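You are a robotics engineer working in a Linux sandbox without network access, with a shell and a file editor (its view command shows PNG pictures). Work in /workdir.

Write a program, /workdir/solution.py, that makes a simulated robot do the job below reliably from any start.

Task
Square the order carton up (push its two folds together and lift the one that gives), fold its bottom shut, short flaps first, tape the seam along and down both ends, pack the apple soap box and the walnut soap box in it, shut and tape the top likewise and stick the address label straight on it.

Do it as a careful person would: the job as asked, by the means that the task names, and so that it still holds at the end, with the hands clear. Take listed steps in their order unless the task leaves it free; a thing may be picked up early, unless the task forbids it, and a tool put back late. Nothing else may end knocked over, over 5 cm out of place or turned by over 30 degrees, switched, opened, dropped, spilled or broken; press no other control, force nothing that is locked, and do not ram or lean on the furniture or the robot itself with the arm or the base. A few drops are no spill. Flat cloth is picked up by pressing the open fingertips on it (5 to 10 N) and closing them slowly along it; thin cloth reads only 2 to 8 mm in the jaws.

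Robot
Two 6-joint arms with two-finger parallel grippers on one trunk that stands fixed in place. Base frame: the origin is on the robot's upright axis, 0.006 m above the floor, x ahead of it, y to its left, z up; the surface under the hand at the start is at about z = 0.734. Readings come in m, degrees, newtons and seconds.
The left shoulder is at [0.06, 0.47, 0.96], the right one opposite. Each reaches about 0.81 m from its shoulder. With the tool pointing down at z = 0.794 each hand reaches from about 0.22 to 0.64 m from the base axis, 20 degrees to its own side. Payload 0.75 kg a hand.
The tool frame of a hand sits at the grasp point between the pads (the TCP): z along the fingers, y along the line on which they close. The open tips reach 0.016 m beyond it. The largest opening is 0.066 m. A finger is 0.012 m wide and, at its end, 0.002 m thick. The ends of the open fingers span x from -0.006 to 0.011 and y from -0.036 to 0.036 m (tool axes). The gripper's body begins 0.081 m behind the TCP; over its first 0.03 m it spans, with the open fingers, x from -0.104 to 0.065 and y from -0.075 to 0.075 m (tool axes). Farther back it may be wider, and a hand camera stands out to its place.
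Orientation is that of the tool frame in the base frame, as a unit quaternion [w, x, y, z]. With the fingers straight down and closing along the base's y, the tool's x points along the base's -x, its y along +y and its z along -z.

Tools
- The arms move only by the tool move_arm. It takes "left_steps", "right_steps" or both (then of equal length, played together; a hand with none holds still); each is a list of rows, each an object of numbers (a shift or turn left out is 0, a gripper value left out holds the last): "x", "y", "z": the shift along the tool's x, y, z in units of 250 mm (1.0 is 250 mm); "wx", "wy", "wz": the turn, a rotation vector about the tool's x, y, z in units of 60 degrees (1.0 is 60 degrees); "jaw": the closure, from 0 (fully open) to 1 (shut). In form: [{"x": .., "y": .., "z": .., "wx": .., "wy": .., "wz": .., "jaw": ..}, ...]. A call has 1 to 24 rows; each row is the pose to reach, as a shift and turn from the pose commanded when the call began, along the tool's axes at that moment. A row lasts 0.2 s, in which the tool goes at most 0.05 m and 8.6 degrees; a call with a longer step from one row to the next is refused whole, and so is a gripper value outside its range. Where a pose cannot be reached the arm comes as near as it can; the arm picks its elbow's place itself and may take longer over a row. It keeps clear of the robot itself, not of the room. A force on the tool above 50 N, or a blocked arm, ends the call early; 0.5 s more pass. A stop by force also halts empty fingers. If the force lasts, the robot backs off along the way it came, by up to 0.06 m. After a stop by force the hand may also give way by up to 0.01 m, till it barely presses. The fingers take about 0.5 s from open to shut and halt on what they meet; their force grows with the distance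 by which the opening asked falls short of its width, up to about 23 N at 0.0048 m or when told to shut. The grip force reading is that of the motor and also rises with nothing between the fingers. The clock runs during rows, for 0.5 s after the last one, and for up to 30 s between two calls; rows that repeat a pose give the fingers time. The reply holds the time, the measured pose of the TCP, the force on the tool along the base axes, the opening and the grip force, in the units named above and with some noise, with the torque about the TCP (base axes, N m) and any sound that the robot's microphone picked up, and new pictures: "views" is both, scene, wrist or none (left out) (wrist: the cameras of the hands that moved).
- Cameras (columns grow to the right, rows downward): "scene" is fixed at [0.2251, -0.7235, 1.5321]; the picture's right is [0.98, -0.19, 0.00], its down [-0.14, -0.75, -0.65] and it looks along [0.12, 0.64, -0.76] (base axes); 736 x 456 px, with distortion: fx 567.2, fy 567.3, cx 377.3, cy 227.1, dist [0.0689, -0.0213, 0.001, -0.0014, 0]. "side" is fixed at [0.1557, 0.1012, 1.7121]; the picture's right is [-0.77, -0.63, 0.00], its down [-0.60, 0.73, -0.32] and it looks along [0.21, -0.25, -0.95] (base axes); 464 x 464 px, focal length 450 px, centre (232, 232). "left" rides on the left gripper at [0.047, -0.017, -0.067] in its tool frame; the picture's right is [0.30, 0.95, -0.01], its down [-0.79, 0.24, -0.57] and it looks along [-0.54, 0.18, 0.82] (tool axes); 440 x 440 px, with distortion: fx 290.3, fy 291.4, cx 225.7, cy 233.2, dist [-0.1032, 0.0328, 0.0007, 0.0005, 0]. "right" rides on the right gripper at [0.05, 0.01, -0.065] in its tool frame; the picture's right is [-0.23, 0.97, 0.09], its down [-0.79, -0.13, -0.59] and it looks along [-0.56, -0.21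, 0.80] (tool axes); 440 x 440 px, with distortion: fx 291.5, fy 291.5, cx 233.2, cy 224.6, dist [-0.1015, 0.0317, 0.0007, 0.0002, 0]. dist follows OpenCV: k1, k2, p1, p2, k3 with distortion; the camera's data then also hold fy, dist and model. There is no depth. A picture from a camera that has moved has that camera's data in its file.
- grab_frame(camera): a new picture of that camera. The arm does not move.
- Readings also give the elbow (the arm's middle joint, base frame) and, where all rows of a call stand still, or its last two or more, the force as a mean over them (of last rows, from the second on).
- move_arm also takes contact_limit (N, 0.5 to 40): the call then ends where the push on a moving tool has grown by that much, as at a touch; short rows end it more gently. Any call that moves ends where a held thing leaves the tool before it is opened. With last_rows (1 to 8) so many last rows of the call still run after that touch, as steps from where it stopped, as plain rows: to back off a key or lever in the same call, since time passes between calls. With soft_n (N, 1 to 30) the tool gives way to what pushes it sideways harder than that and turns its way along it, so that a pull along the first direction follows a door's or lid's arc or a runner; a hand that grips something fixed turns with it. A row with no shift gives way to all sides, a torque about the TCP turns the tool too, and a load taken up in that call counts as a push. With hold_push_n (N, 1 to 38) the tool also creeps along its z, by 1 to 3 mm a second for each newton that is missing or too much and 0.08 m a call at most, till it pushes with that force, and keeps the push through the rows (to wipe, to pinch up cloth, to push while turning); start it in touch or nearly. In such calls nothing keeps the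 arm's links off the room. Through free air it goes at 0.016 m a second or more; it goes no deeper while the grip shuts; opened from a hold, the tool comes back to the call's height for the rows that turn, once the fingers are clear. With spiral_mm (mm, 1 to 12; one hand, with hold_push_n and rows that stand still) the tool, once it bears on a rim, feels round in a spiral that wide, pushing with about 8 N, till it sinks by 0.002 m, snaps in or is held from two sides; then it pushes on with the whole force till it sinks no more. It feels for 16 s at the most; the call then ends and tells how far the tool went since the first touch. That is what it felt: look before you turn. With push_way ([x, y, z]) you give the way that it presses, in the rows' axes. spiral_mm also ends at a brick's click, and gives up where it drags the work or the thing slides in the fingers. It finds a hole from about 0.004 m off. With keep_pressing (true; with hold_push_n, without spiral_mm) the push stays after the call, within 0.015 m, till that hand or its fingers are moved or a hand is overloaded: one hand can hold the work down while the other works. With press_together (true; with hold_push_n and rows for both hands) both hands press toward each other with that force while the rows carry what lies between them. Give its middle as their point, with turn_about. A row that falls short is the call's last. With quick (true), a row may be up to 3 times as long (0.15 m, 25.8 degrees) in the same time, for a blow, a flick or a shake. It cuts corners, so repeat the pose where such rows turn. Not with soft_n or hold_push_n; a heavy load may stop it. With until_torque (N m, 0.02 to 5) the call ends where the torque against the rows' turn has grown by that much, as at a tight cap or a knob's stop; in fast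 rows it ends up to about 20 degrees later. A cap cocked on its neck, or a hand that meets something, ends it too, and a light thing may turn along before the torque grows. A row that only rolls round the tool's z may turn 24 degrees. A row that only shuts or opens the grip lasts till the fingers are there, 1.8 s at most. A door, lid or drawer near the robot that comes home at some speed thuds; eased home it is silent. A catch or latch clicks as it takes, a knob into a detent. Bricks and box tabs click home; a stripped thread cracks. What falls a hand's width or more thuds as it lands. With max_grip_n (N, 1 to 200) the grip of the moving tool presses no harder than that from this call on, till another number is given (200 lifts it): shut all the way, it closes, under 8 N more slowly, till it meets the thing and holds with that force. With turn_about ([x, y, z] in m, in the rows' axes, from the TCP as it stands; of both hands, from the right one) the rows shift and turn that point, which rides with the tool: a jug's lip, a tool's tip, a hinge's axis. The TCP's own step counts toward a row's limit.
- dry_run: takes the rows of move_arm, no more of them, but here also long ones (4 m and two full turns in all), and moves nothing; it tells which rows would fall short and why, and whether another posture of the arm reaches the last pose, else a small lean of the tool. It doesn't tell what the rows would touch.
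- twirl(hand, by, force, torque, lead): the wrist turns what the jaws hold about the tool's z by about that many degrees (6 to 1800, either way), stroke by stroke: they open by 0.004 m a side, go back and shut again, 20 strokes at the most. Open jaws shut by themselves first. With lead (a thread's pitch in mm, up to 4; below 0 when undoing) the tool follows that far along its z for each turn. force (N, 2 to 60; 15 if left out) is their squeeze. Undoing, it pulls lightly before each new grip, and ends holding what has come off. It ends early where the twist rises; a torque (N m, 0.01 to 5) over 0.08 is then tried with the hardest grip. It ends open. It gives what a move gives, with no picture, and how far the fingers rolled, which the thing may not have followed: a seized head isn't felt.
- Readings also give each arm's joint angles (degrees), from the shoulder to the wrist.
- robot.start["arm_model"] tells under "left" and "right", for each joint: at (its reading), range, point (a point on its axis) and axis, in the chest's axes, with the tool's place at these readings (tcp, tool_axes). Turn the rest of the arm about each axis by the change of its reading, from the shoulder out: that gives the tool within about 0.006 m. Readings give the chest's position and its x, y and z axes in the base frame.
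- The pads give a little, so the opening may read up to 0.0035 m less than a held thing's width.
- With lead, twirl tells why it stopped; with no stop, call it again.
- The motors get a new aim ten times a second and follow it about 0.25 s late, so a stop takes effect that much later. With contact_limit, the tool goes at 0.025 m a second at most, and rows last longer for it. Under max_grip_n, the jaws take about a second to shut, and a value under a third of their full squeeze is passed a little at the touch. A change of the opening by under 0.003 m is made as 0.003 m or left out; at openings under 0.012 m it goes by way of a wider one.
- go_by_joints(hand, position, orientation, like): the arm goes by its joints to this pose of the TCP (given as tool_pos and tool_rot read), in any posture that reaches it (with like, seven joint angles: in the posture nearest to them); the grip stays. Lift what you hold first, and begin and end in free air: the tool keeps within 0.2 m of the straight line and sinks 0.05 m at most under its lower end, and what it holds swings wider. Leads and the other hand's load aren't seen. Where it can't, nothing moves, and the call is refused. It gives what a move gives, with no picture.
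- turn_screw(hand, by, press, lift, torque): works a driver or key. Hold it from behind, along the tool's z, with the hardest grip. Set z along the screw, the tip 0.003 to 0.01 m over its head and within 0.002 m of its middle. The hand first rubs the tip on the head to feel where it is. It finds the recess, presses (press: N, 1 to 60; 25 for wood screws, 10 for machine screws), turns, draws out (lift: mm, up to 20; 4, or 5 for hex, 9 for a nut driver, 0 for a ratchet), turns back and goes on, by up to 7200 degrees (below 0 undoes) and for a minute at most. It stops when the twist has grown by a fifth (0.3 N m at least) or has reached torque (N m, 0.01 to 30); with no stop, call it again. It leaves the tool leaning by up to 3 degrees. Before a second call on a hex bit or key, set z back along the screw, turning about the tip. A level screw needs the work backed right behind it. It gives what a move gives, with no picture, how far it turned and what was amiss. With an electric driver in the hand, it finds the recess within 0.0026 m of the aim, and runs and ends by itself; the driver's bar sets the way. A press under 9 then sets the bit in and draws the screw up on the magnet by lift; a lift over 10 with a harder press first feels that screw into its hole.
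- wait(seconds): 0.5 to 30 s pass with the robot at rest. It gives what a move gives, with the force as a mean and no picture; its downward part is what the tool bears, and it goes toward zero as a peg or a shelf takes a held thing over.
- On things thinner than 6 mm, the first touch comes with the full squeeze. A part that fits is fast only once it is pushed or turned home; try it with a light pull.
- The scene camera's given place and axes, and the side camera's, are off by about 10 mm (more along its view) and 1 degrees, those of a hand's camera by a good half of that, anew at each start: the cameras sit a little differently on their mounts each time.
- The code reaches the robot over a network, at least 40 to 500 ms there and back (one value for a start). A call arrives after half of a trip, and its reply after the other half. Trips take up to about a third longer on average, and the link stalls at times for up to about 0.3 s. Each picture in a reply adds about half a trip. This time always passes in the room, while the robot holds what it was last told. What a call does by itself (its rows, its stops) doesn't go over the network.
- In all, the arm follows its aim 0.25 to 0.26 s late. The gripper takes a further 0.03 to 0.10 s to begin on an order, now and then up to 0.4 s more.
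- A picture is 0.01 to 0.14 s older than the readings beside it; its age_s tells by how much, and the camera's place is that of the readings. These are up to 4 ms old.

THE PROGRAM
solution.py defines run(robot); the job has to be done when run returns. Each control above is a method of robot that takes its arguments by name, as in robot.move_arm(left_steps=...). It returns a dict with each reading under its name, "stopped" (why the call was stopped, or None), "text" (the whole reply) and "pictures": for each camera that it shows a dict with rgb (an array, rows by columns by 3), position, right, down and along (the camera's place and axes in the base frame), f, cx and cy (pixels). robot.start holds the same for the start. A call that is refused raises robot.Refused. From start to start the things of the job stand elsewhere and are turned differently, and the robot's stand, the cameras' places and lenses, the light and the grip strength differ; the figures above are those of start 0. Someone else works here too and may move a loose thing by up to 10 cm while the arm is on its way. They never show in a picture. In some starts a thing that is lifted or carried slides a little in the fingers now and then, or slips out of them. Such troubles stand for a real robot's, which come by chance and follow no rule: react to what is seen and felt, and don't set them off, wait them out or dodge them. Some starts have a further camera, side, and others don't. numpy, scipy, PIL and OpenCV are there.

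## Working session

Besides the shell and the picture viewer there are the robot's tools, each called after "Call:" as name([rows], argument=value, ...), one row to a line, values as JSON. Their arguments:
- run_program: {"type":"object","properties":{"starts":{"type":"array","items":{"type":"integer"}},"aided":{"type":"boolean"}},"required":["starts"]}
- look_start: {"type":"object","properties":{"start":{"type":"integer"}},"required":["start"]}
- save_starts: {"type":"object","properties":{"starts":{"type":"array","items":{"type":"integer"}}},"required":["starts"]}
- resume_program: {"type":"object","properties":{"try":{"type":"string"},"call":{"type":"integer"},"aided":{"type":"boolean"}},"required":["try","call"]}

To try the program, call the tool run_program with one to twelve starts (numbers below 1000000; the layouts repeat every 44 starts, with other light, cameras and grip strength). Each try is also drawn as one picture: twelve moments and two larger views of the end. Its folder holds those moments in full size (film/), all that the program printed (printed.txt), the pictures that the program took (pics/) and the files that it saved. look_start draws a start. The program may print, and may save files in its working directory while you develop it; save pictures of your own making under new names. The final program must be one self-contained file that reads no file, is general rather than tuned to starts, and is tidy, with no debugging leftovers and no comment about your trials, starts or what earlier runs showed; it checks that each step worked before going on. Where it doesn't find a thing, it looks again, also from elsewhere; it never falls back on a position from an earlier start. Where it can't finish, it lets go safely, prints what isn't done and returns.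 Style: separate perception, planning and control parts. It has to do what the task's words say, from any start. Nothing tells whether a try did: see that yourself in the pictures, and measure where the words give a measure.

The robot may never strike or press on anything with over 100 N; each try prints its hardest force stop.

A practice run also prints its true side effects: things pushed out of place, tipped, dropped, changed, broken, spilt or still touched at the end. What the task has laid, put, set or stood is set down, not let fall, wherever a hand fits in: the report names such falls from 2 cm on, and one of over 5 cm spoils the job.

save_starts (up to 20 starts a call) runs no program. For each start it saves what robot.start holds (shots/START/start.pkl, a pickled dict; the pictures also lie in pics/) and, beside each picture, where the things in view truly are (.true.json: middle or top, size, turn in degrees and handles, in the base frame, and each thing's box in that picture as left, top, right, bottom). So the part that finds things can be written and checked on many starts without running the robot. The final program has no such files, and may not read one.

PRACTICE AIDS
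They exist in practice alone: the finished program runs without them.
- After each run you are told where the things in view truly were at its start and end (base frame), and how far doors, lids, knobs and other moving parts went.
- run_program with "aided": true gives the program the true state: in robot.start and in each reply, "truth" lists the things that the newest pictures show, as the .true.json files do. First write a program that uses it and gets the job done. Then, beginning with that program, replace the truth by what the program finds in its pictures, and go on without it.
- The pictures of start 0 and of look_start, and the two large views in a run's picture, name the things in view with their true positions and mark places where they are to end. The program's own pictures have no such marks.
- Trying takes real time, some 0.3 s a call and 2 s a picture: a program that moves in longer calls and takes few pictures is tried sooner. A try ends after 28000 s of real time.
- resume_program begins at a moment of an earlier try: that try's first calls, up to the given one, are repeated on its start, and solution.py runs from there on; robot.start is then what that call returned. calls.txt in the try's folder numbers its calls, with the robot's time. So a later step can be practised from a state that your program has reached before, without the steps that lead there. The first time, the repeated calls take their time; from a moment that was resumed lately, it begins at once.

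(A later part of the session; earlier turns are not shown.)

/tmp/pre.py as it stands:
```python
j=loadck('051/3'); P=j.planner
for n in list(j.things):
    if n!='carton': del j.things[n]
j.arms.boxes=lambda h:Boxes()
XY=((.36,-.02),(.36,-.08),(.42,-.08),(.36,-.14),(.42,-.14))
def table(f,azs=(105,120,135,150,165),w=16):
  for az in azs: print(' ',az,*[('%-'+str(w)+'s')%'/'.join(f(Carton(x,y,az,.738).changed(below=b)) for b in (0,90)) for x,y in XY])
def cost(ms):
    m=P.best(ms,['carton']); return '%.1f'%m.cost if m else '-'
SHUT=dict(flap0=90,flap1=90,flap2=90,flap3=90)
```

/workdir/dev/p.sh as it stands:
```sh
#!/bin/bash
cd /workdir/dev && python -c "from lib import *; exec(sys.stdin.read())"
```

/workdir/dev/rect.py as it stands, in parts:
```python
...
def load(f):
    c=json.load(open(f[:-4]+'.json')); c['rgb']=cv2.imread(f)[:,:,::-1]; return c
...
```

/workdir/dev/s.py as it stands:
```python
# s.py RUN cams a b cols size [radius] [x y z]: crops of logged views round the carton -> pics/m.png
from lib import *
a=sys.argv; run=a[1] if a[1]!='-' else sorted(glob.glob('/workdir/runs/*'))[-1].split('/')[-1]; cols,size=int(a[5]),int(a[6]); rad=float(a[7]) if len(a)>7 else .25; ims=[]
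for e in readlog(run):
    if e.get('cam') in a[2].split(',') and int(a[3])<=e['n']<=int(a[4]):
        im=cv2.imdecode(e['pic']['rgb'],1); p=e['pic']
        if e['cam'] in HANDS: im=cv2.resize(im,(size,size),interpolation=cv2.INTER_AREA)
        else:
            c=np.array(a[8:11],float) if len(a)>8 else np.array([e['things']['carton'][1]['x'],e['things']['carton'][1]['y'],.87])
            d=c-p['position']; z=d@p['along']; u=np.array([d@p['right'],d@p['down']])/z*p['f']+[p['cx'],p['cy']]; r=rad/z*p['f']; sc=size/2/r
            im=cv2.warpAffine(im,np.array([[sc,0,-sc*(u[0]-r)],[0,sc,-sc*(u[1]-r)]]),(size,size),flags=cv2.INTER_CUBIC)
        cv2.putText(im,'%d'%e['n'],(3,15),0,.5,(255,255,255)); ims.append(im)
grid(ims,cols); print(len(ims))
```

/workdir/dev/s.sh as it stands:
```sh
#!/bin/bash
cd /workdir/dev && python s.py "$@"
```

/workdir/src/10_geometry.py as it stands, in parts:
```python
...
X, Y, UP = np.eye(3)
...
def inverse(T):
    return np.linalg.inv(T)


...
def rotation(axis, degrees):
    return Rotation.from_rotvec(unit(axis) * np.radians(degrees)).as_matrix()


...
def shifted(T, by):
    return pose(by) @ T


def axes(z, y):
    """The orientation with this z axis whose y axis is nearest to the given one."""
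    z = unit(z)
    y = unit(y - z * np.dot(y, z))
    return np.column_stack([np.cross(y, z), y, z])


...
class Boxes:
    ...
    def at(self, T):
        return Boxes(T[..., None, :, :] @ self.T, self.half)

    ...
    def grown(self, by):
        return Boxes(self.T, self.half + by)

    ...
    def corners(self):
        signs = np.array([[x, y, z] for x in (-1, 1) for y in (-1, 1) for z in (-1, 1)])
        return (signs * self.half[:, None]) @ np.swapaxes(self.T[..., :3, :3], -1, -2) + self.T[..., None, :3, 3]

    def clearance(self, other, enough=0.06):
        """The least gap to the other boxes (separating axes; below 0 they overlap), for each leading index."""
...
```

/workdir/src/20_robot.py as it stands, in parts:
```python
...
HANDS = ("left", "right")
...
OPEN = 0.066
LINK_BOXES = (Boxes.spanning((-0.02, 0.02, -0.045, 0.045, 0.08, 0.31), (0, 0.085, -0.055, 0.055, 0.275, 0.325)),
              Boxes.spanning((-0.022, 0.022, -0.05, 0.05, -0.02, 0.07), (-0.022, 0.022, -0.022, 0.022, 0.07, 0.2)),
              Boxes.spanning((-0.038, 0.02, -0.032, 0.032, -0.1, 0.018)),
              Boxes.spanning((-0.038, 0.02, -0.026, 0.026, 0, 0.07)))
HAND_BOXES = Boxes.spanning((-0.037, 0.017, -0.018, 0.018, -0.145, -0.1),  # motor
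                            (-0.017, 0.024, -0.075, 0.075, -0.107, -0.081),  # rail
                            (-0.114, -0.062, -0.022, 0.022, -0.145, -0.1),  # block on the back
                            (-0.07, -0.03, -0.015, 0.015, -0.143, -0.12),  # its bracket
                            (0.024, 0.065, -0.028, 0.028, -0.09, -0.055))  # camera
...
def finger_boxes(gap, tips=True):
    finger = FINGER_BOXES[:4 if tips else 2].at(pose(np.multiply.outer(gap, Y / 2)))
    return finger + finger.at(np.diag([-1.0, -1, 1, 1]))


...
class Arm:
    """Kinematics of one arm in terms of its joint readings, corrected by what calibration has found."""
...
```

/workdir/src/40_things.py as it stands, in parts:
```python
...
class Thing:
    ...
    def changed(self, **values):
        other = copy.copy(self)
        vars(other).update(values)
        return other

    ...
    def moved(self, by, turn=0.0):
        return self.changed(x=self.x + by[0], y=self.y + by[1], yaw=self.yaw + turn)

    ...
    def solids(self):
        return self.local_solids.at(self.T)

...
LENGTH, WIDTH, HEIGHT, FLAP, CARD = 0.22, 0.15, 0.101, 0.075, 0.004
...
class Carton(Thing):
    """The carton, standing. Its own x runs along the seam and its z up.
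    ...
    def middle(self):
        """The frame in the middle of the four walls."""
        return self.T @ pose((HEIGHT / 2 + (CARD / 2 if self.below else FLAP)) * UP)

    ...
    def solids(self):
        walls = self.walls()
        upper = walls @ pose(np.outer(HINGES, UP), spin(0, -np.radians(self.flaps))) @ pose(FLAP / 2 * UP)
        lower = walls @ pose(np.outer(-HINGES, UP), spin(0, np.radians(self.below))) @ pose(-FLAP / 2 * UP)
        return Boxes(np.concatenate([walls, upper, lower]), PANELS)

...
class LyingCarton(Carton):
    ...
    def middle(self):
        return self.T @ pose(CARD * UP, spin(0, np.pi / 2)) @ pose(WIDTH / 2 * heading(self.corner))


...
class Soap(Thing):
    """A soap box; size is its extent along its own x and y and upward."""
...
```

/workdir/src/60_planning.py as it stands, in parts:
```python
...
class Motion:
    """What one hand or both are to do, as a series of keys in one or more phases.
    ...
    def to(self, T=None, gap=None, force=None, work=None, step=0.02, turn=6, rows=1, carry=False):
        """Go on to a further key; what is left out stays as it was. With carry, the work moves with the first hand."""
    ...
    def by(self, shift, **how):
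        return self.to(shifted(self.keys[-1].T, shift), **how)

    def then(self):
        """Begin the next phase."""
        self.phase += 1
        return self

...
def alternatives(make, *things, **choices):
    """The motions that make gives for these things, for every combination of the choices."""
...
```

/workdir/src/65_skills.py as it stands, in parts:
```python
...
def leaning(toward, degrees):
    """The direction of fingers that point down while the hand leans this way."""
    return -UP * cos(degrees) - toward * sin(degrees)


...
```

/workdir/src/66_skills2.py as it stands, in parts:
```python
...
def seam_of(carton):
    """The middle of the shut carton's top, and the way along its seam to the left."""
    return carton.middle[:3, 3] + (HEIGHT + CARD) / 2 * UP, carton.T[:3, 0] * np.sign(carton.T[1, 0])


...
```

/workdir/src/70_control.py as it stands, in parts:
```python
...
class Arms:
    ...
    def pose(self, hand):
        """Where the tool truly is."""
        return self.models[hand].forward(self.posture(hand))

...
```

```bash
cd /workdir; cut -c1-260 runs/060_start3/dbg.txt | grep -v '^[0-9]* [0-9]*s   >>  *$' | head -70; dev/s.sh - scene 0 999 5 300
```

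```text
411 524s {'x': np.float64(0.38520458587376655), 'y': np.float64(-0.09474706642150747), 'yaw': np.float64(137.55937237821976), 'table': np.float64(0.7380578965694794), 'corner': np.float64(88.6923200598982), 'flap0': 90, 'flap1': 90, 'flap2': 90, 'flap3': 90}
411 524s swivel {'styles': {'left': (150, 44, 12), 'right': (330, -28, -12)}} 2.035
417 535s   see carton {'x': 0.387, 'y': -0.099, 'yaw': 136.8, 'table': 0.738, 'corner': 88.3, 'flap0': 90.1, 'flap1': 90.0, 'flap2': 88.9, 'flap3': 87.8} agr [(0.59, 319), (0.53, 272), (0.55, 75), (0.23, 73)] res 0.69 err [ 0. -1. -0.] -1.2
419 538s goal {'x': np.float64(0.3693070079467704), 'y': np.float64(-0.06930562353681469), 'yaw': np.float64(105.0), 'table': np.float64(0.7380578965694794), 'corner': np.float64(88.6923200598982), 'flap0': 90, 'flap1': 90, 'flap2': 90, 'flap3': 90, 'cost': 0.
420 541s    l [ 0.297 -0.003  0.871] err [ 2.  2. -1.] 1deg F [-9.4, 14.8, 3.5] gap 0.066
420 541s    r [ 0.479 -0.194  0.871] err [-1. -1.  2.] 0deg F [13.0, -6.6, -4.5] gap 0.066
422 541s   >>  Kbf=90 fbf=90 lbf=92 lw=88 rbf=93 ('order ca', [0.33, -0.15, 0.864], -42.0, 90)
423 542s    l [ 0.297 -0.003  0.871] err [ 2.  2. -1.] 1deg F [-10.1, 14.4, 2.4] gap 0.066
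423 542s    r [ 0.479 -0.194  0.871] err [-1. -1.  2.] 0deg F [13.4, -7.4, -3.3] gap 0.066
425 542s   >>  Kbf=90 fbf=90 lbf=92 lw=88 rbf=93 ('order ca', [0.33, -0.15, 0.864], -42.0, 90)
426 546s    l [0.335 0.058 0.866] err [-2. -0.  0.] 1deg F [-4.8, 10.6, 3.3] gap 0.066
426 546s    r [ 0.4   -0.196  0.868] err [-1.  0.  1.] 0deg F [7.9, -8.7, -5.0] gap 0.066
428 546s   >>  Kbf=90 fbf=90 lbf=92 lw=88 rbf=93 ('order ca', [0.273, -0.09, 0.865], -75.0, 90)
429 548s    l [0.335 0.058 0.866] err [-2. -0. -1.] 1deg F [-3.5, 9.5, -2.1] gap 0.066
429 548s    r [ 0.4   -0.197  0.868] err [-1.  0.  1.] 0deg F [7.6, -8.9, -5.4] gap 0.066
431 548s   >>  Kbf=90 fbf=90 lbf=92 lw=88 rbf=93 ('order ca', [0.273, -0.089, 0.865], -75.0, 90)
432 550s    l [0.329 0.083 0.866] err [-3.  0. -0.] 1deg F [2.1, -2.6, -5.3] gap 0.066
432 550s    r [ 0.406 -0.221  0.868] err [-1.  1.  2.] 0deg F [-6.3, -0.5, 3.2] gap 0.066
434 550s   >>  Kbf=90 fbf=90 lbf=92 lw=87 rbf=93 ('order ca', [0.271, -0.088, 0.864], -75.0, 90)
438 550s   see carton {'x': 0.346, 'y': -0.069, 'yaw': 104.8, 'table': 0.738, 'corner': 87.6, 'flap0': 89.7, 'flap1': 90.0, 'flap2': 89.2, 'flap3': 84.4} agr [(0.59, 265), (0.55, 293), (0.19, 35), (0.5, 73)] res 0.57 err [ 0.  2. -0.] -0.2
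438 550s CK swivelled
438 550s flip {'styles': {'left': (40, -9, 9), 'right': (0, -9, 9)}, 'turn': -180, 'height': 0.21} 1.859
444 563s   see carton {'x': 0.346, 'y': -0.071, 'yaw': 104.7, 'table': 0.738, 'corner': 87.0, 'flap0': 89.3, 'flap1': 90.0, 'flap2': 92.6, 'flap3': 90.2} agr [(0.63, 261), (0.58, 269), (0.46, 63), (0.37, 36)] res 0.60 err [-0.  1. -0.] -0.3
448 568s goal {'x': 0.39, 'y': -0.06, 'yaw': 110, 'table': np.float64(0.7380578965694794), 'below': 90, 'cost': 0.049999999999999975}
449 571s    l [0.316 0.056 0.854] err [3. 0. 1.] 0deg F [-6.7, 21.8, 3.6] gap 0.056
449 571s    r [ 0.381 -0.201  0.855] err [ 3. -2.  1.] 0deg F [2.2, -16.4, 2.2] gap 0.056
451 571s   >>  Kbf=90 fbf=90 lbf=92 lw=88 rbf=93 ('order ca', [0.273, -0.087, 0.864], -76.0, 90)
452 573s    l [0.318 0.056 0.875] err [ 5. -0. -3.] 1deg F [-0.1, 12.6, -7.6] gap 0.056
452 573s    r [ 0.382 -0.201  0.879] err [ 3. -3.  0.] 1deg F [8.0, -14.7, -6.3] gap 0.056
454 573s   >>  Kbf=90 fbf=90 lbf=92 lw=87 rbf=93 ('order ca', [0.274, -0.087, 0.887], -76.0, 90)
455 576s    l [0.322 0.057 0.938] err [ 3. -1.  1.] 1deg F [-5.0, 16.3, 0.6] gap 0.056
455 576s    r [ 0.387 -0.2    0.938] err [ 1. -3.  0.] 1deg F [-1.7, -14.7, 0.8] gap 0.056
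456 576s   >>  Kbf=90 fbf=90 lbf=92 lw=87 rbf=93 ('order ca', [0.279, -0.087, 0.927], -75.0, 74)
457 580s    l [0.334 0.059 0.944] err [-1. -2.  0.] 1deg F [-6.3, 16.2, 0.6] gap 0.056
457 580s    r [ 0.411 -0.194  0.941] err [ 2. -4. -1.] 0deg F [-1.7, -15.1, 1.1] gap 0.056
458 580s   >>  Kbf=90 fbf=90 lbf=92 lw=87 rbf=93 ('order ca', [0.329, -0.075, 0.879], -73.0, 25)
459 584s    l [0.345 0.061 0.956] err [ 2. -3.  2.] 0deg F [-3.3, 11.1, -5.2] gap 0.056
459 584s    r [ 0.429 -0.19   0.952] err [ 3. -5.  0.] 0deg F [-0.6, -14.1, 2.0] gap 0.056
460 584s   >>  Kbf=90 fbf=90 lbf=92 lw=87 rbf=93 ('order ca', [0.402, -0.054, 0.88], -72.0, 24)
461 587s    l [0.344 0.06  0.961] err [ 1. -3. -0.] 1deg F [-1.2, 8.6, -4.7] gap 0.056
461 587s    r [ 0.438 -0.187  0.961] err [ 4. -3. -0.] 1deg F [6.3, -13.0, -4.6] gap 0.056
462 587s   >>  Kbf=90 fbf=90 lbf=92 lw=87 rbf=93 ('order ca', [0.453, -0.036, 0.926], -71.0, 73)
463 589s    l [0.343 0.059 0.962] err [ 0. -3. -0.] 0deg F [-1.1, 8.2, -1.4] gap 0.056
463 589s    r [ 0.44  -0.187  0.963] err [ 4. -4.  1.] 0deg F [12.7, -9.5, -4.2] gap 0.056
464 589s   >>  Kbf=90 fbf=90 lbf=92 lw=87 rbf=93 ('order ca', [0.459, -0.033, 0.948], -70.0, 90)
465 594s    l [0.342 0.06  0.807] err [-0. -3.  1.] 1deg F [-7.7, 15.5, 5.0] gap 0.056
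465 594s    r [ 0.439 -0.186  0.807] err [ 3. -3.  0.] 1deg F [-0.2, -13.6, 3.6] gap 0.056
467 594s   >>  Kbf=90 fbf=90 lbf=92 lw=87 rbf=93 ('order ca', [0.459, -0.032, 0.793], -70.0, 90)
468 597s    l [0.334 0.083 0.802] err [ 1. -2. -4.] 1deg F [1.2, -2.5, -5.9] gap 0.056
468 597s    r [ 0.448 -0.207  0.806] err [ 2. -1.  0.] 0deg F [-6.0, -0.7, 3.8] gap 0.056
470 597s   >>  Kbf=90 fbf=90 lbf=92 lw=87 rbf=93 ('order ca', [0.459, -0.032, 0.79], -70.0, 90)
474 597s   see carton {'x': 0.388, 'y': -0.06, 'yaw': 108.8, 'table': 0.738, 'below': 90.0, 'cost': 0.0, 'corner': 94.4, 'flap0': 0.0, 'flap1': 1.9, 'flap2': 0.7, 'flap3': 0.3} agr [(0.66, 278), (0.65, 278), (0.34, 57), (0.46, 62)] res 0.48 err [-0.  2.  1.] -
480 611s   see carton {'x': 0.387, 'y': -0.06, 'yaw': 109.4, 'table': 0.738, 'below': 90.0, 'cost': 0.0, 'corner': 92.4, 'flap0': 0.2, 'flap1': 1.3, 'flap2': 0.7, 'flap3': 1.2} agr [(0.69, 326), (0.69, 292)] res 0.70 err [-0.  0.  1.] -0.6
480 611s CK flipped
19
```

View /workdir/pics/m.png

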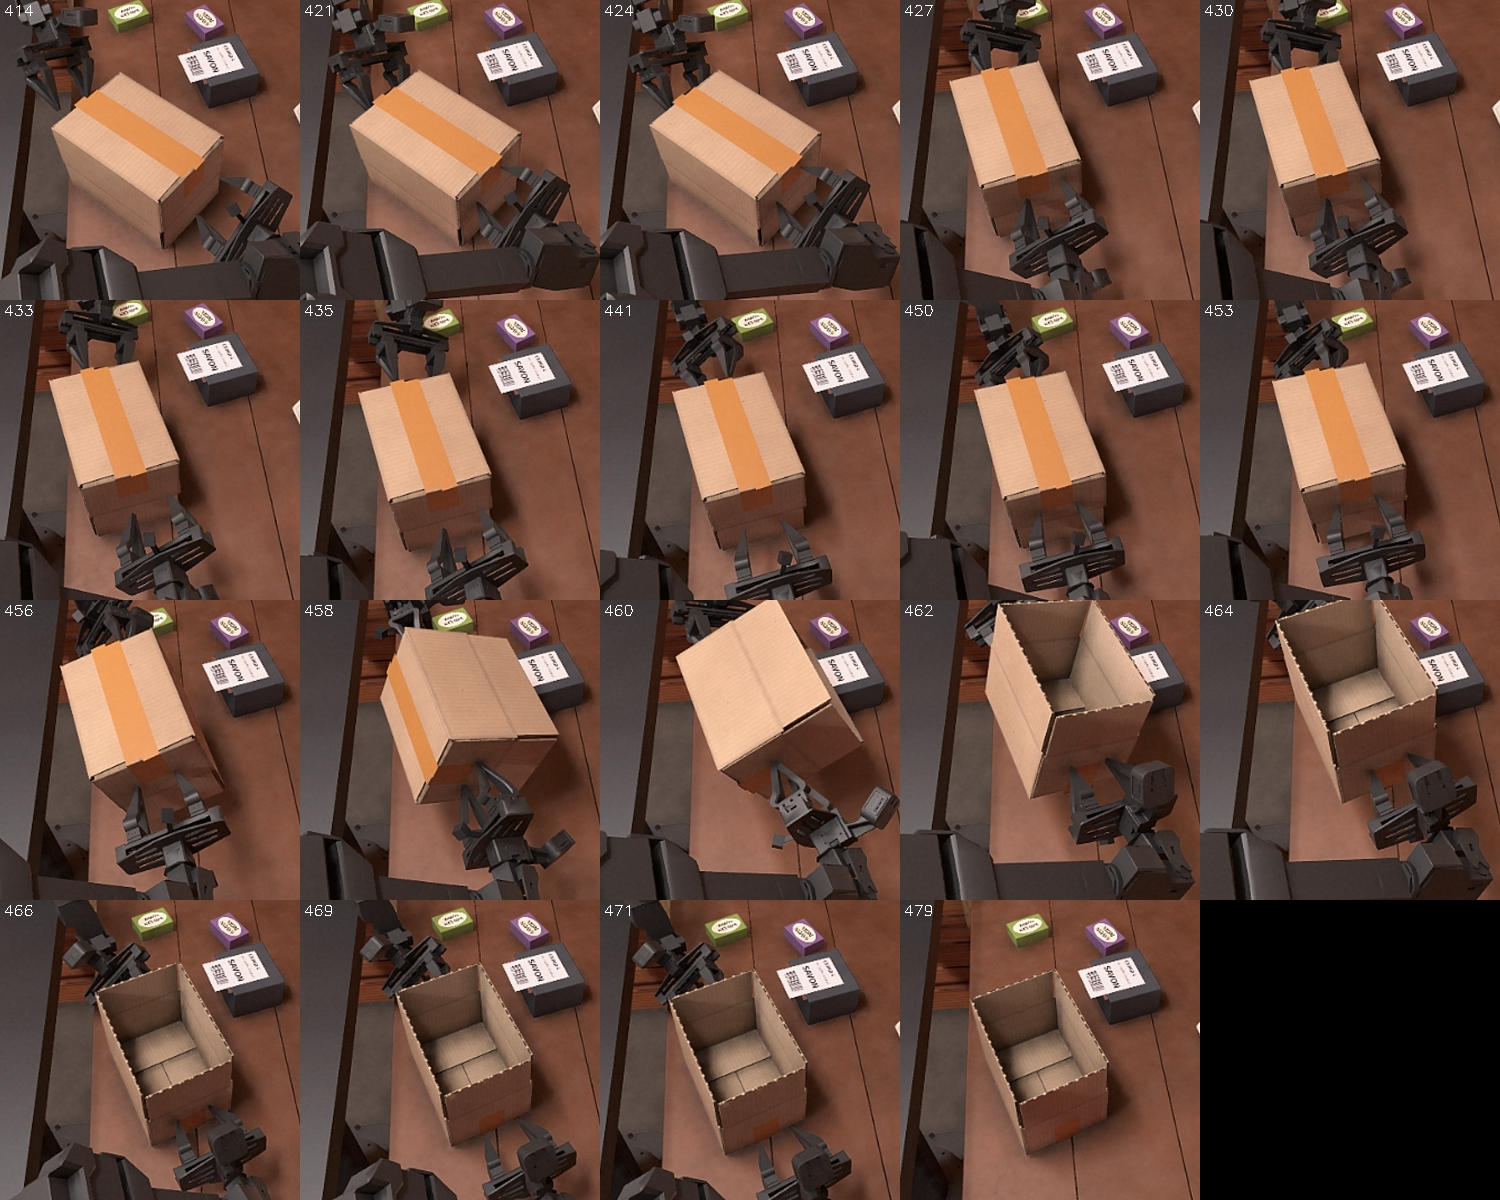

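```bash
cd /workdir
python - <<'EOF'
import json,glob
for s in range(40):
    seen={}
    for f in glob.glob(f'shots/{s}/pics/*.true.json')+glob.glob(f'shots/{s}/*.true.json'):
        d=json.load(open(f))
        for t in (d if isinstance(d,list) else d.get('things',d.get('truth',[]))):
            seen[t['name']]=t
    o=[]
    for n in ('apple soap box','walnut soap box','label feeder','red tape gun'):
        t=seen.get(n)
        if t: o.append('%5.2f %5.2f %4d%s'%(*t['centre'][:2],t['yaw'],'' if abs(t['size'][2]-.03)<.003 or 'soap' not in n else str(t['size'])))
        else: o.append('       -        ')
    t=[v for k,v in seen.items() if 'leaf' in k or 'instr' in k]
    print('%2d'%s,' | '.join(o), *(['| %.2f %5.2f %d'%(*t[0]['centre'][:2],t[0]['yaw'])] if t else []), [ (k,v.get('tilt')) for k,v in seen.items() if 'soap' in k and v.get('tilt')] or '')
print(set(k for k in seen if 'carton' not in k))
EOF
```

```text
 0  0.24  0.04  -89 |  0.32  0.03  -99 |  0.47  0.04 -102 |        -         
 1  0.37 -0.02  113 |  0.53  0.15  -14 |  0.61 -0.01  -75 |        -         
 2  0.31  0.27 -171 |  0.25  0.13  173 |  0.56  0.14 -124 |        -         
 3  0.37  0.35 -157 |  0.36  0.22  119 |  0.56  0.15  -75 |        -         
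 4  0.36  0.23  -89 |  0.36  0.12  -19 |        -         |        -         
 5  0.26  0.02 -175 |  0.27  0.28  -24 |  0.47  0.16  -87 |  0.39 -0.48   54 | 0.71 -0.19 -87 
 6  0.37  0.04  -89 |  0.31  0.15   71 |  0.54  0.10  -94 |        -         
 7  0.34  0.07  140 |  0.34  0.18  104 |  0.53  0.08  -55 |        -         
 8  0.32  0.34  160 |  0.44  0.15  106 |        -         |        -         
 9  0.32  0.19   -1 |  0.39  0.10  -13 |  0.54  0.07 -118 |        -         
10  0.31  0.20   55 |  0.28  0.05  -10 |  0.53  0.08 -114 |        -         
11  0.30  0.30 -150 |  0.36  0.15  -86 |  0.49  0.25  -86 |        -         
12  0.41  0.00   90 |  0.51  0.13 -142 |  0.63  0.04  -81 |  0.43 -0.61  -27 | 0.74 -0.47 -88 
13  0.36  0.15 -104 |  0.44  0.29   45 |  0.61  0.27  -97 |        -         
14  0.30  0.13  -56 |  0.40  0.01 -173 |        -         |        -         
15  0.24  0.07 -174 |  0.46  0.03 -177 |  0.48  0.18  -95 |        -         
16  0.32  0.17 -146 |  0.35 -0.01   31 |  0.56  0.05 -100 |        -         
17  0.44 -0.01 -174 |  0.40  0.18  -25 |        -         |        -         
18  0.24  0.17 -157 |  0.34  0.15  108 |  0.49  0.08  -66 |        -         
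19  0.37  0.27  -87 |  0.37  0.07  -80 |  0.51  0.12  -99 |        -         | 0.81 -0.08 -102 
20  0.34  0.05   92 |  0.26  0.15  -78 |  0.55  0.07 -111 |  0.38 -0.55  -25 | 0.69 -0.34 -97 
21  0.38  0.06  170 |  0.31  0.17  -44 |  0.61  0.05  -86 |  0.39 -0.60  -18 | 0.72 -0.31 -92 
22  0.37  0.18  -46 |  0.38  0.32 -165 |  0.58  0.18  -93 |        -         
23  0.33  0.03  -86 |  0.41  0.12 -126 |  0.58  0.07  -93 |        -         
24  0.37  0.05   -1 |  0.40  0.24  -90 |        -         |        -         
25  0.27  0.30 -109 |  0.33  0.12   71 |  0.56  0.14  -97 |        -         
26  0.41  0.18  -74 |  0.32  0.17  166 |  0.57  0.15  -81 |        -         
27  0.40  0.01  171 |  0.36  0.23   32 |  0.53  0.14  -88 |  0.43 -0.51   32 | 0.76 -0.22 -88 
28  0.35  0.09   40 |  0.46  0.05    8 |        -         |        -         
29  0.40  0.22  -17 |  0.39  0.09    3 |  0.56  0.13  -85 |        -         
30  0.45  0.08  -37 |  0.60 -0.02  172 |        -         |        -         
31  0.51 -0.03  -91 |  0.42  0.01  173 |        -         |        -         
32  0.27  0.21   17 |  0.32  0.06  -66 |  0.43  0.24  -60 |        -         
33  0.33  0.17  -77 |  0.52  0.09    0 |        -         |        -         
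34  0.30  0.13  -35 |  0.40  0.07 -142 |        -         |        -         
35  0.35  0.19   -4 |  0.40  0.30   72 |  0.52  0.16 -108 |        -         
36  0.36  0.15  -54 |  0.48  0.19   95 |  0.61  0.18  -89 |        -         
37  0.26  0.32  -96 |  0.37  0.15   61 |  0.53  0.26  -81 |        -         
38  0.47  0.20   90 |  0.42  0.09  150 |        -         |        -         
39  0.38  0.04 -166 |  0.44  0.23 -179 |  0.60  0.10  -89 |        -         
{'apple soap box', 'walnut soap box', 'label feeder', 'address label'}
```

```bash
cd /workdir; dev/p.sh <<'EOF'
c=Carton(0,0,90,0).changed(below=90); walls=c.solids()[:8]
body=HAND_BOXES+finger_boxes(OPEN)+LINK_BOXES[3].at(pose(-0.2*UP))
ahead=Y
for off,hi in ((.024,.027),(.028,.029)):
 for lam in (0,5,10):
  G=pose((-off,0,hi),axes(leaning(X,lam),-Y)); held=Soap(0,0,0,0).solids().at(inverse(G))
  for sw in (-6,-15):
   o=[]
   for lean in (15,19,23,27):
    out=X
    R=rotation(np.cross(UP,ahead),sw)@axes(leaning(out,lean),np.cross(out,UP))
    best=[]
    for lat in np.arange(-.02,.03,.002):
        T=pose(R=R); s=held.at(T); T=shifted(T,(.03*ahead+lat*out-s.T[0,:3,3])*[1,1,0]+(.008-s.corners()[...,2].min())*UP)
        drop=held.at(T).T[0,2,3]-.023; T=shifted(T,max(0,.015-drop)*UP)
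        best.append(((body+held).at(T).clearance(walls).min(),lat,drop))
    o.append('%d: cl %.0f lat %.0f drop %.0f'%(lean,*np.array(max(best))*1e3))
   print(off,hi,lam,sw,' | '.join(o))
EOF
```

```text
0.024 0.027 0 -6 15: cl -4 lat 12 drop 13 | 19: cl 1 lat -0 drop 15 | 23: cl 7 lat -10 drop 17 | 27: cl 12 lat -20 drop 19
0.024 0.027 0 -15 15: cl -9 lat 16 drop 16 | 19: cl -2 lat 4 drop 18 | 23: cl 4 lat -8 drop 20 | 27: cl 10 lat -18 drop 22
0.024 0.027 5 -6 15: cl -5 lat 14 drop 9 | 19: cl 0 lat 4 drop 12 | 23: cl 5 lat -6 drop 14 | 27: cl 10 lat -16 drop 17
0.024 0.027 5 -15 15: cl -9 lat -20 drop 13 | 19: cl -5 lat 8 drop 15 | 23: cl 1 lat -4 drop 18 | 27: cl 7 lat -14 drop 20
0.024 0.027 10 -6 15: cl -6 lat -20 drop 6 | 19: cl -1 lat 6 drop 9 | 23: cl 4 lat -4 drop 11 | 27: cl 8 lat -14 drop 14
0.024 0.027 10 -15 15: cl -8 lat -20 drop 10 | 19: cl -6 lat 12 drop 12 | 23: cl -1 lat 2 drop 15 | 27: cl 5 lat -10 drop 17
0.028 0.029 0 -6 15: cl -2 lat 14 drop 13 | 19: cl 4 lat 2 drop 15 | 23: cl 10 lat -10 drop 17 | 27: cl 13 lat -18 drop 19
0.028 0.029 0 -15 15: cl -6 lat -20 drop 16 | 19: cl 0 lat 4 drop 18 | 23: cl 6 lat -6 drop 20 | 27: cl 12 lat -18 drop 22
0.028 0.029 5 -6 15: cl -3 lat -20 drop 9 | 19: cl 2 lat 6 drop 12 | 23: cl 7 lat -6 drop 14 | 27: cl 12 lat -16 drop 17
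0.028 0.029 5 -15 15: cl -5 lat -20 drop 13 | 19: cl -3 lat 10 drop 15 | 23: cl 4 lat -2 drop 18 | 27: cl 9 lat -14 drop 20
0.028 0.029 10 -6 15: cl -2 lat -20 drop 6 | 19: cl 1 lat 8 drop 9 | 23: cl 6 lat -2 drop 11 | 27: cl 10 lat -12 drop 14
0.028 0.029 10 -15 15: cl -4 lat -20 drop 10 | 19: cl -5 lat 14 drop 12 | 23: cl 0 lat 2 drop 15 | 27: cl 7 lat -8 drop 17
```

```bash
cd /workdir; cat >> src/66_skills2.py <<'EOF'


PACKING_GRIP = pose((-0.024, 0, 0.027), axes(leaning(X, 12), -Y))  # high and near one end, so that the hand has room in the carton
PACKING_LOAD = Soap(0, 0, 0, 0).solids().at(inverse(PACKING_GRIP))


def taking_soap(soap, hand, end):
    """Phases: down to the soap; up."""
    grasp = soap.moved((0, 0), end).T @ PACKING_GRIP
    motion = Motion(hand, shifted(grasp, 0.05 * UP), OPEN, soap.solids())
    return motion.to(grasp, step=0.012).then().by(0.05 * UP, gap=0, step=0.01, carry=True)


def packing(carton, hand, slot, side, tilt, entry):
    """The hand leans across the carton and sets the soap down beside its middle. Phases: down; out."""
    ahead = seam_of(carton)[1]
    across = np.cross(UP, ahead)

    def key(tilt, above):
        T = pose(R=rotation(across, tilt) @ axes(leaning(side * across, 30), side * np.cross(across, UP)))
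        soap = PACKING_LOAD.at(T)
        low = np.r_[soap.T[0, :2, 3], soap.corners()[..., 2].min()]
        return shifted(T, carton.place + 0.031 * slot * ahead - 0.021 * side * across + (2 * CARD + above) * UP - low)

    way = [key(entry * -Arm(hand).sign, HEIGHT + FLAP + 0.015), key(-tilt * slot, 0.085), key(-tilt * slot, 0)]
    motion = Motion(hand, way[0], 0, cost=0.04 * tilt + 0.005 * entry)
    motion.load[hand] = PACKING_LOAD.grown(-0.01)
    motion.to(way[1], step=0.012, turn=4).to(way[2], step=0.007).then()
    return motion.to(way[1], OPEN, step=0.01).to(way[0], step=0.015)


PACKING_CHOICES = dict(side=(1, -1), tilt=(6, 14), entry=(0, 15, 30))
EOF
dev/p.sh <<'EOF'
exec(open('/tmp/pre.py').read())
for hand in HANDS:
  print(hand)
  for az in (90,110,135):
    for y in (.04,0,-.04,-.08):
        print(az,y,*['/'.join('%4s'%(lambda c:(j.things.update(carton=c), (lambda m:'%.1f'%m.cost if m else '-')(P.best(alternatives(packing,c,hand=[hand],slot=[s],**PACKING_CHOICES))))[1])(Carton(x,y,az,.738).changed(below=90)) for s in (1,-1)) for x in (.3,.35,.4,.45)])
EOF
```

```text
left
90 0.04  1.3/ 1.3  1.3/ 1.3  1.3/ 1.4  1.4/ 1.5
90 0  1.3/ 1.4  1.3/ 1.4  1.3/ 1.5  1.6/ 1.9
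90 -0.04  1.3/ 1.4  1.4/ 1.6  1.7/ 2.1    -/   -
90 -0.08  1.6/ 2.0  1.9/ 2.3    -/   -    -/   -
110 0.04  1.5/ 1.5  1.5/ 1.5  1.4/ 1.4  1.4/ 1.6
110 0  1.6/ 1.6  1.5/ 1.5  1.4/ 1.8  1.8/ 2.3
110 -0.04  1.6/ 1.9  1.6/ 2.0  2.0/ 2.4    -/   -
110 -0.08  2.1/ 2.4    -/   -    -/   -    -/   -
135 0.04  1.6/ 1.6  1.6/ 1.6  1.8/ 1.5    -/ 2.1
135 0  1.3/ 1.4  1.4/ 1.4  1.5/ 1.8    -/ 2.5
135 -0.04  1.3/ 1.4  1.4/ 1.8  2.0/ 2.4    -/   -
135 -0.08  1.5/ 2.0    -/ 2.5    -/   -    -/   -
right
90 0.04  1.3/ 1.2  1.5/ 1.2  2.0/ 1.5    -/   -
90 0  1.2/ 1.2  1.3/ 1.2  1.4/ 1.2  1.9/ 1.5
90 -0.04  1.2/ 1.2  1.2/ 1.2  1.2/ 1.2  1.4/ 1.3
90 -0.08  1.3/ 1.3  1.2/ 1.2  1.2/ 1.2  1.3/ 1.2
110 0.04  1.3/ 1.3  1.4/ 1.3  1.7/ 1.4  2.3/ 1.9
110 0  1.3/ 1.2  1.3/ 1.3  1.4/ 1.3  1.6/ 1.4
110 -0.04  1.2/ 1.2  1.3/ 1.2  1.3/ 1.3  1.4/ 1.3
110 -0.08  1.2/ 1.2  1.3/ 1.2  1.3/ 1.3  1.3/ 1.3
135 0.04  1.3/ 1.3  1.2/ 1.3  1.4/ 1.2    -/   -
135 0  1.2/ 1.3  1.2/ 1.3  1.2/ 1.2  1.3/ 1.2
135 -0.04  1.2/ 1.3  1.2/ 1.2  1.2/ 1.2  1.2/ 1.2
135 -0.08  1.2/ 1.3  1.2/ 1.3  1.2/ 1.2  1.2/ 1.2
```

```bash
cd /workdir; ls runs/056_start3 | head -30; for r in 055 056 057; do f=$(ls runs/${r}_start3/*.py 2>/dev/null | head -1); echo "== $f"; [ -n "$f" ] && sed -n '/^def experiment/,$p' $f; done; cat /tmp/x2.py | head -20
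```

```text
calls.txt
ck_aside.pkl
ck_down.pkl
ck_half.pkl
dbg.txt
film
film.png
log.pkl
pics
printed.txt
solution.py
== runs/055_start3/solution.py
def experiment(job):
    A=job.arms; P=job.planner; c=job.things['carton']; g=c.changed(x=.39,y=-.095,yaw=136)
    m=job.reach('shift','carton',handling,styles=HANDLING_STYLES,turn=[0],goal=[g],height=[.15])
    A.play(m); job.things['carton']=g; job.track('carton',*HANDS); TR(); job.park('left'); CK('shifted')
    m=job.reach('gun','gun',taking_gun,pivot=(42,35,28,20))
    A.play(m,0); A.true_up(['right']); job.look('right'); TR(); D('grip',A.grip('right')); ST('right'); job.look('right'); TR()
    A.play(m,1); ST('right'); job.look('right'); TR()
    job.home=job.things.pop('gun'); job.grip=gun_grip(m.choice['pivot']); A.load['right']=Gun.local_solids.at(inverse(job.grip)); CK('gun')
    c=job.things['carton']; shut=c.changed(flap0=90,flap1=90,flap2=90,flap3=90)
    t=P.choose('tape',alternatives(taping,shut,grip=[job.grip],first=(90,),last=[28]),['carton','left'])
    job.approach(t); ST('right'); job.look(); TR()
    h=P.choose('hold',alternatives(holding,shut,along=[.065],aside=[0],lean=(25,37),swing=[0],roll=(1,-1)),['carton']); D(h.choice)
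    job.approach(h); job.look(*HANDS); A.true_up(['left']); CK('above')
    STEPWISE(job,h,0,every=2,cams=('scene','left')); CK('held')
== runs/056_start3/solution.py
def experiment(job):
    A=job.arms; job.things['carton']=job.things['carton'].changed(x=.384,y=-.0975,yaw=137)
    shut,t,h2=plans(job)
    A.play(Motion('right',t.keys[0].T,0)); ST('right'); A.true_up(['right']); ST('right')
    C=('scene','side','left')
    STEPWISE(job,t,0,every=2,cams=C); STEPWISE(job,t,1,every=2,cams=C); CK('half')
    A.play(A.here('left').to(force=0,rows=3).by(.04*UP)); job.look('left'); TR()
    job.things['carton']=shut; job.approach(h2); A.true_up(['left']); A.play(h2,0); job.look('left'); TR(); CK('aside')
    STEPWISE(job,t,2,every=2,cams=C); CK('down')
    STEPWISE(job,t,3,4,every=1,cams=C)
== runs/057_start3/solution.py
def experiment(job):
    A=job.arms; P=job.planner; c=job.things['carton']
    t=taping(c,job.grip,90,28); A.play(t,3,4)
    A.play(A.here('left').to(force=0,rows=3).by(.04*UP)); job.park('left')
    m=taking_gun(job.home,42); m.keys=m.keys[::-1]; P.postures(m); job.approach(m); A.true_up(['right']); A.play(m,1); ST('right'); job.look(); TR()
    A.release('right',.05); A.play(m,0); job.things['gun']=job.home; job.track('gun','right'); TR()
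    job.track('carton'); c=job.things['carton']; top,a=seam_of(c)
    side_look(job,'left',top+.11*a-.02*UP,a); job.park('left'); side_look(job,'right',top-.11*a-.02*UP,-a); job.look_at('right',top,(.2,.25),.1); job.park('right'); CK('taped')
    g=Carton(.39,-.06,110,c.table).changed(below=90)
    m=job.reach('flip','carton',handling,styles=HANDLING_STYLES,turn=[180,-180],goal=[g],height=[.15,.21])
    A.play(m,0); ST(); A.play(m,1); STEPWISE(job,m,2,every=5); A.play(m,3)
    job.things['carton']=g; job.track('carton',*HANDS); TR(); CK('flipped')
SHOW.append('red tape gun')
def side_look(job,hand,target,out):
    P=job.planner; ms=[]
    for _ in range(600):
        s=unit(-out-UP*P.random.uniform(.4,1.6)+P.random.normal(0,.4,3)*[1,1,0]); cam=pose(target-s*P.random.uniform(.17,.27),axes(s,heading(P.random.uniform(0,360))))
        ms.append(Motion(hand,cam@pose(R=spin(0,-.15))@inverse(job.mounts[hand]),OPEN,cost=4*(1+s@out)))
    job.approach(P.choose('look',ms,margin=.025)); job.look(hand)
def experiment(job):
    A=job.arms; P=job.planner; c=job.things['carton']
    t=taping(c,job.grip,90,28); A.play(t,3,4)
    A.play(A.here('left').to(force=0,rows=3).by(.04*UP)); job.park('left')
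    m=taking_gun(job.home,42); m.keys=m.keys[::-1]; P.postures(m); job.approach(m); A.true_up(['right']); A.play(m,1); ST('right'); job.look(); TR()
    A.release('right',.05); A.play(m,0); job.things['gun']=job.home; job.track('gun','right'); TR()
    job.track('carton'); c=job.things['carton']; top,a=seam_of(c)
    side_look(job,'left',top+.11*a-.02*UP,a); job.park('left'); side_look(job,'right',top-.11*a-.02*UP,-a); job.look_at('right',top,(.2,.25),.1); job.park('right'); CK('taped')
    g=Carton(.39,-.06,110,c.table).changed(below=90)
    m=job.reach('flip','carton',handling,styles=HANDLING_STYLES,turn=[180,-180],goal=[g],height=[.15,.21])
    A.play(m,0); ST(); A.play(m,1); STEPWISE(job,m,2,every=5); A.play(m,3)
    job.things['carton']=g; job.track('carton',*HANDS); TR(); CK('flipped')
```

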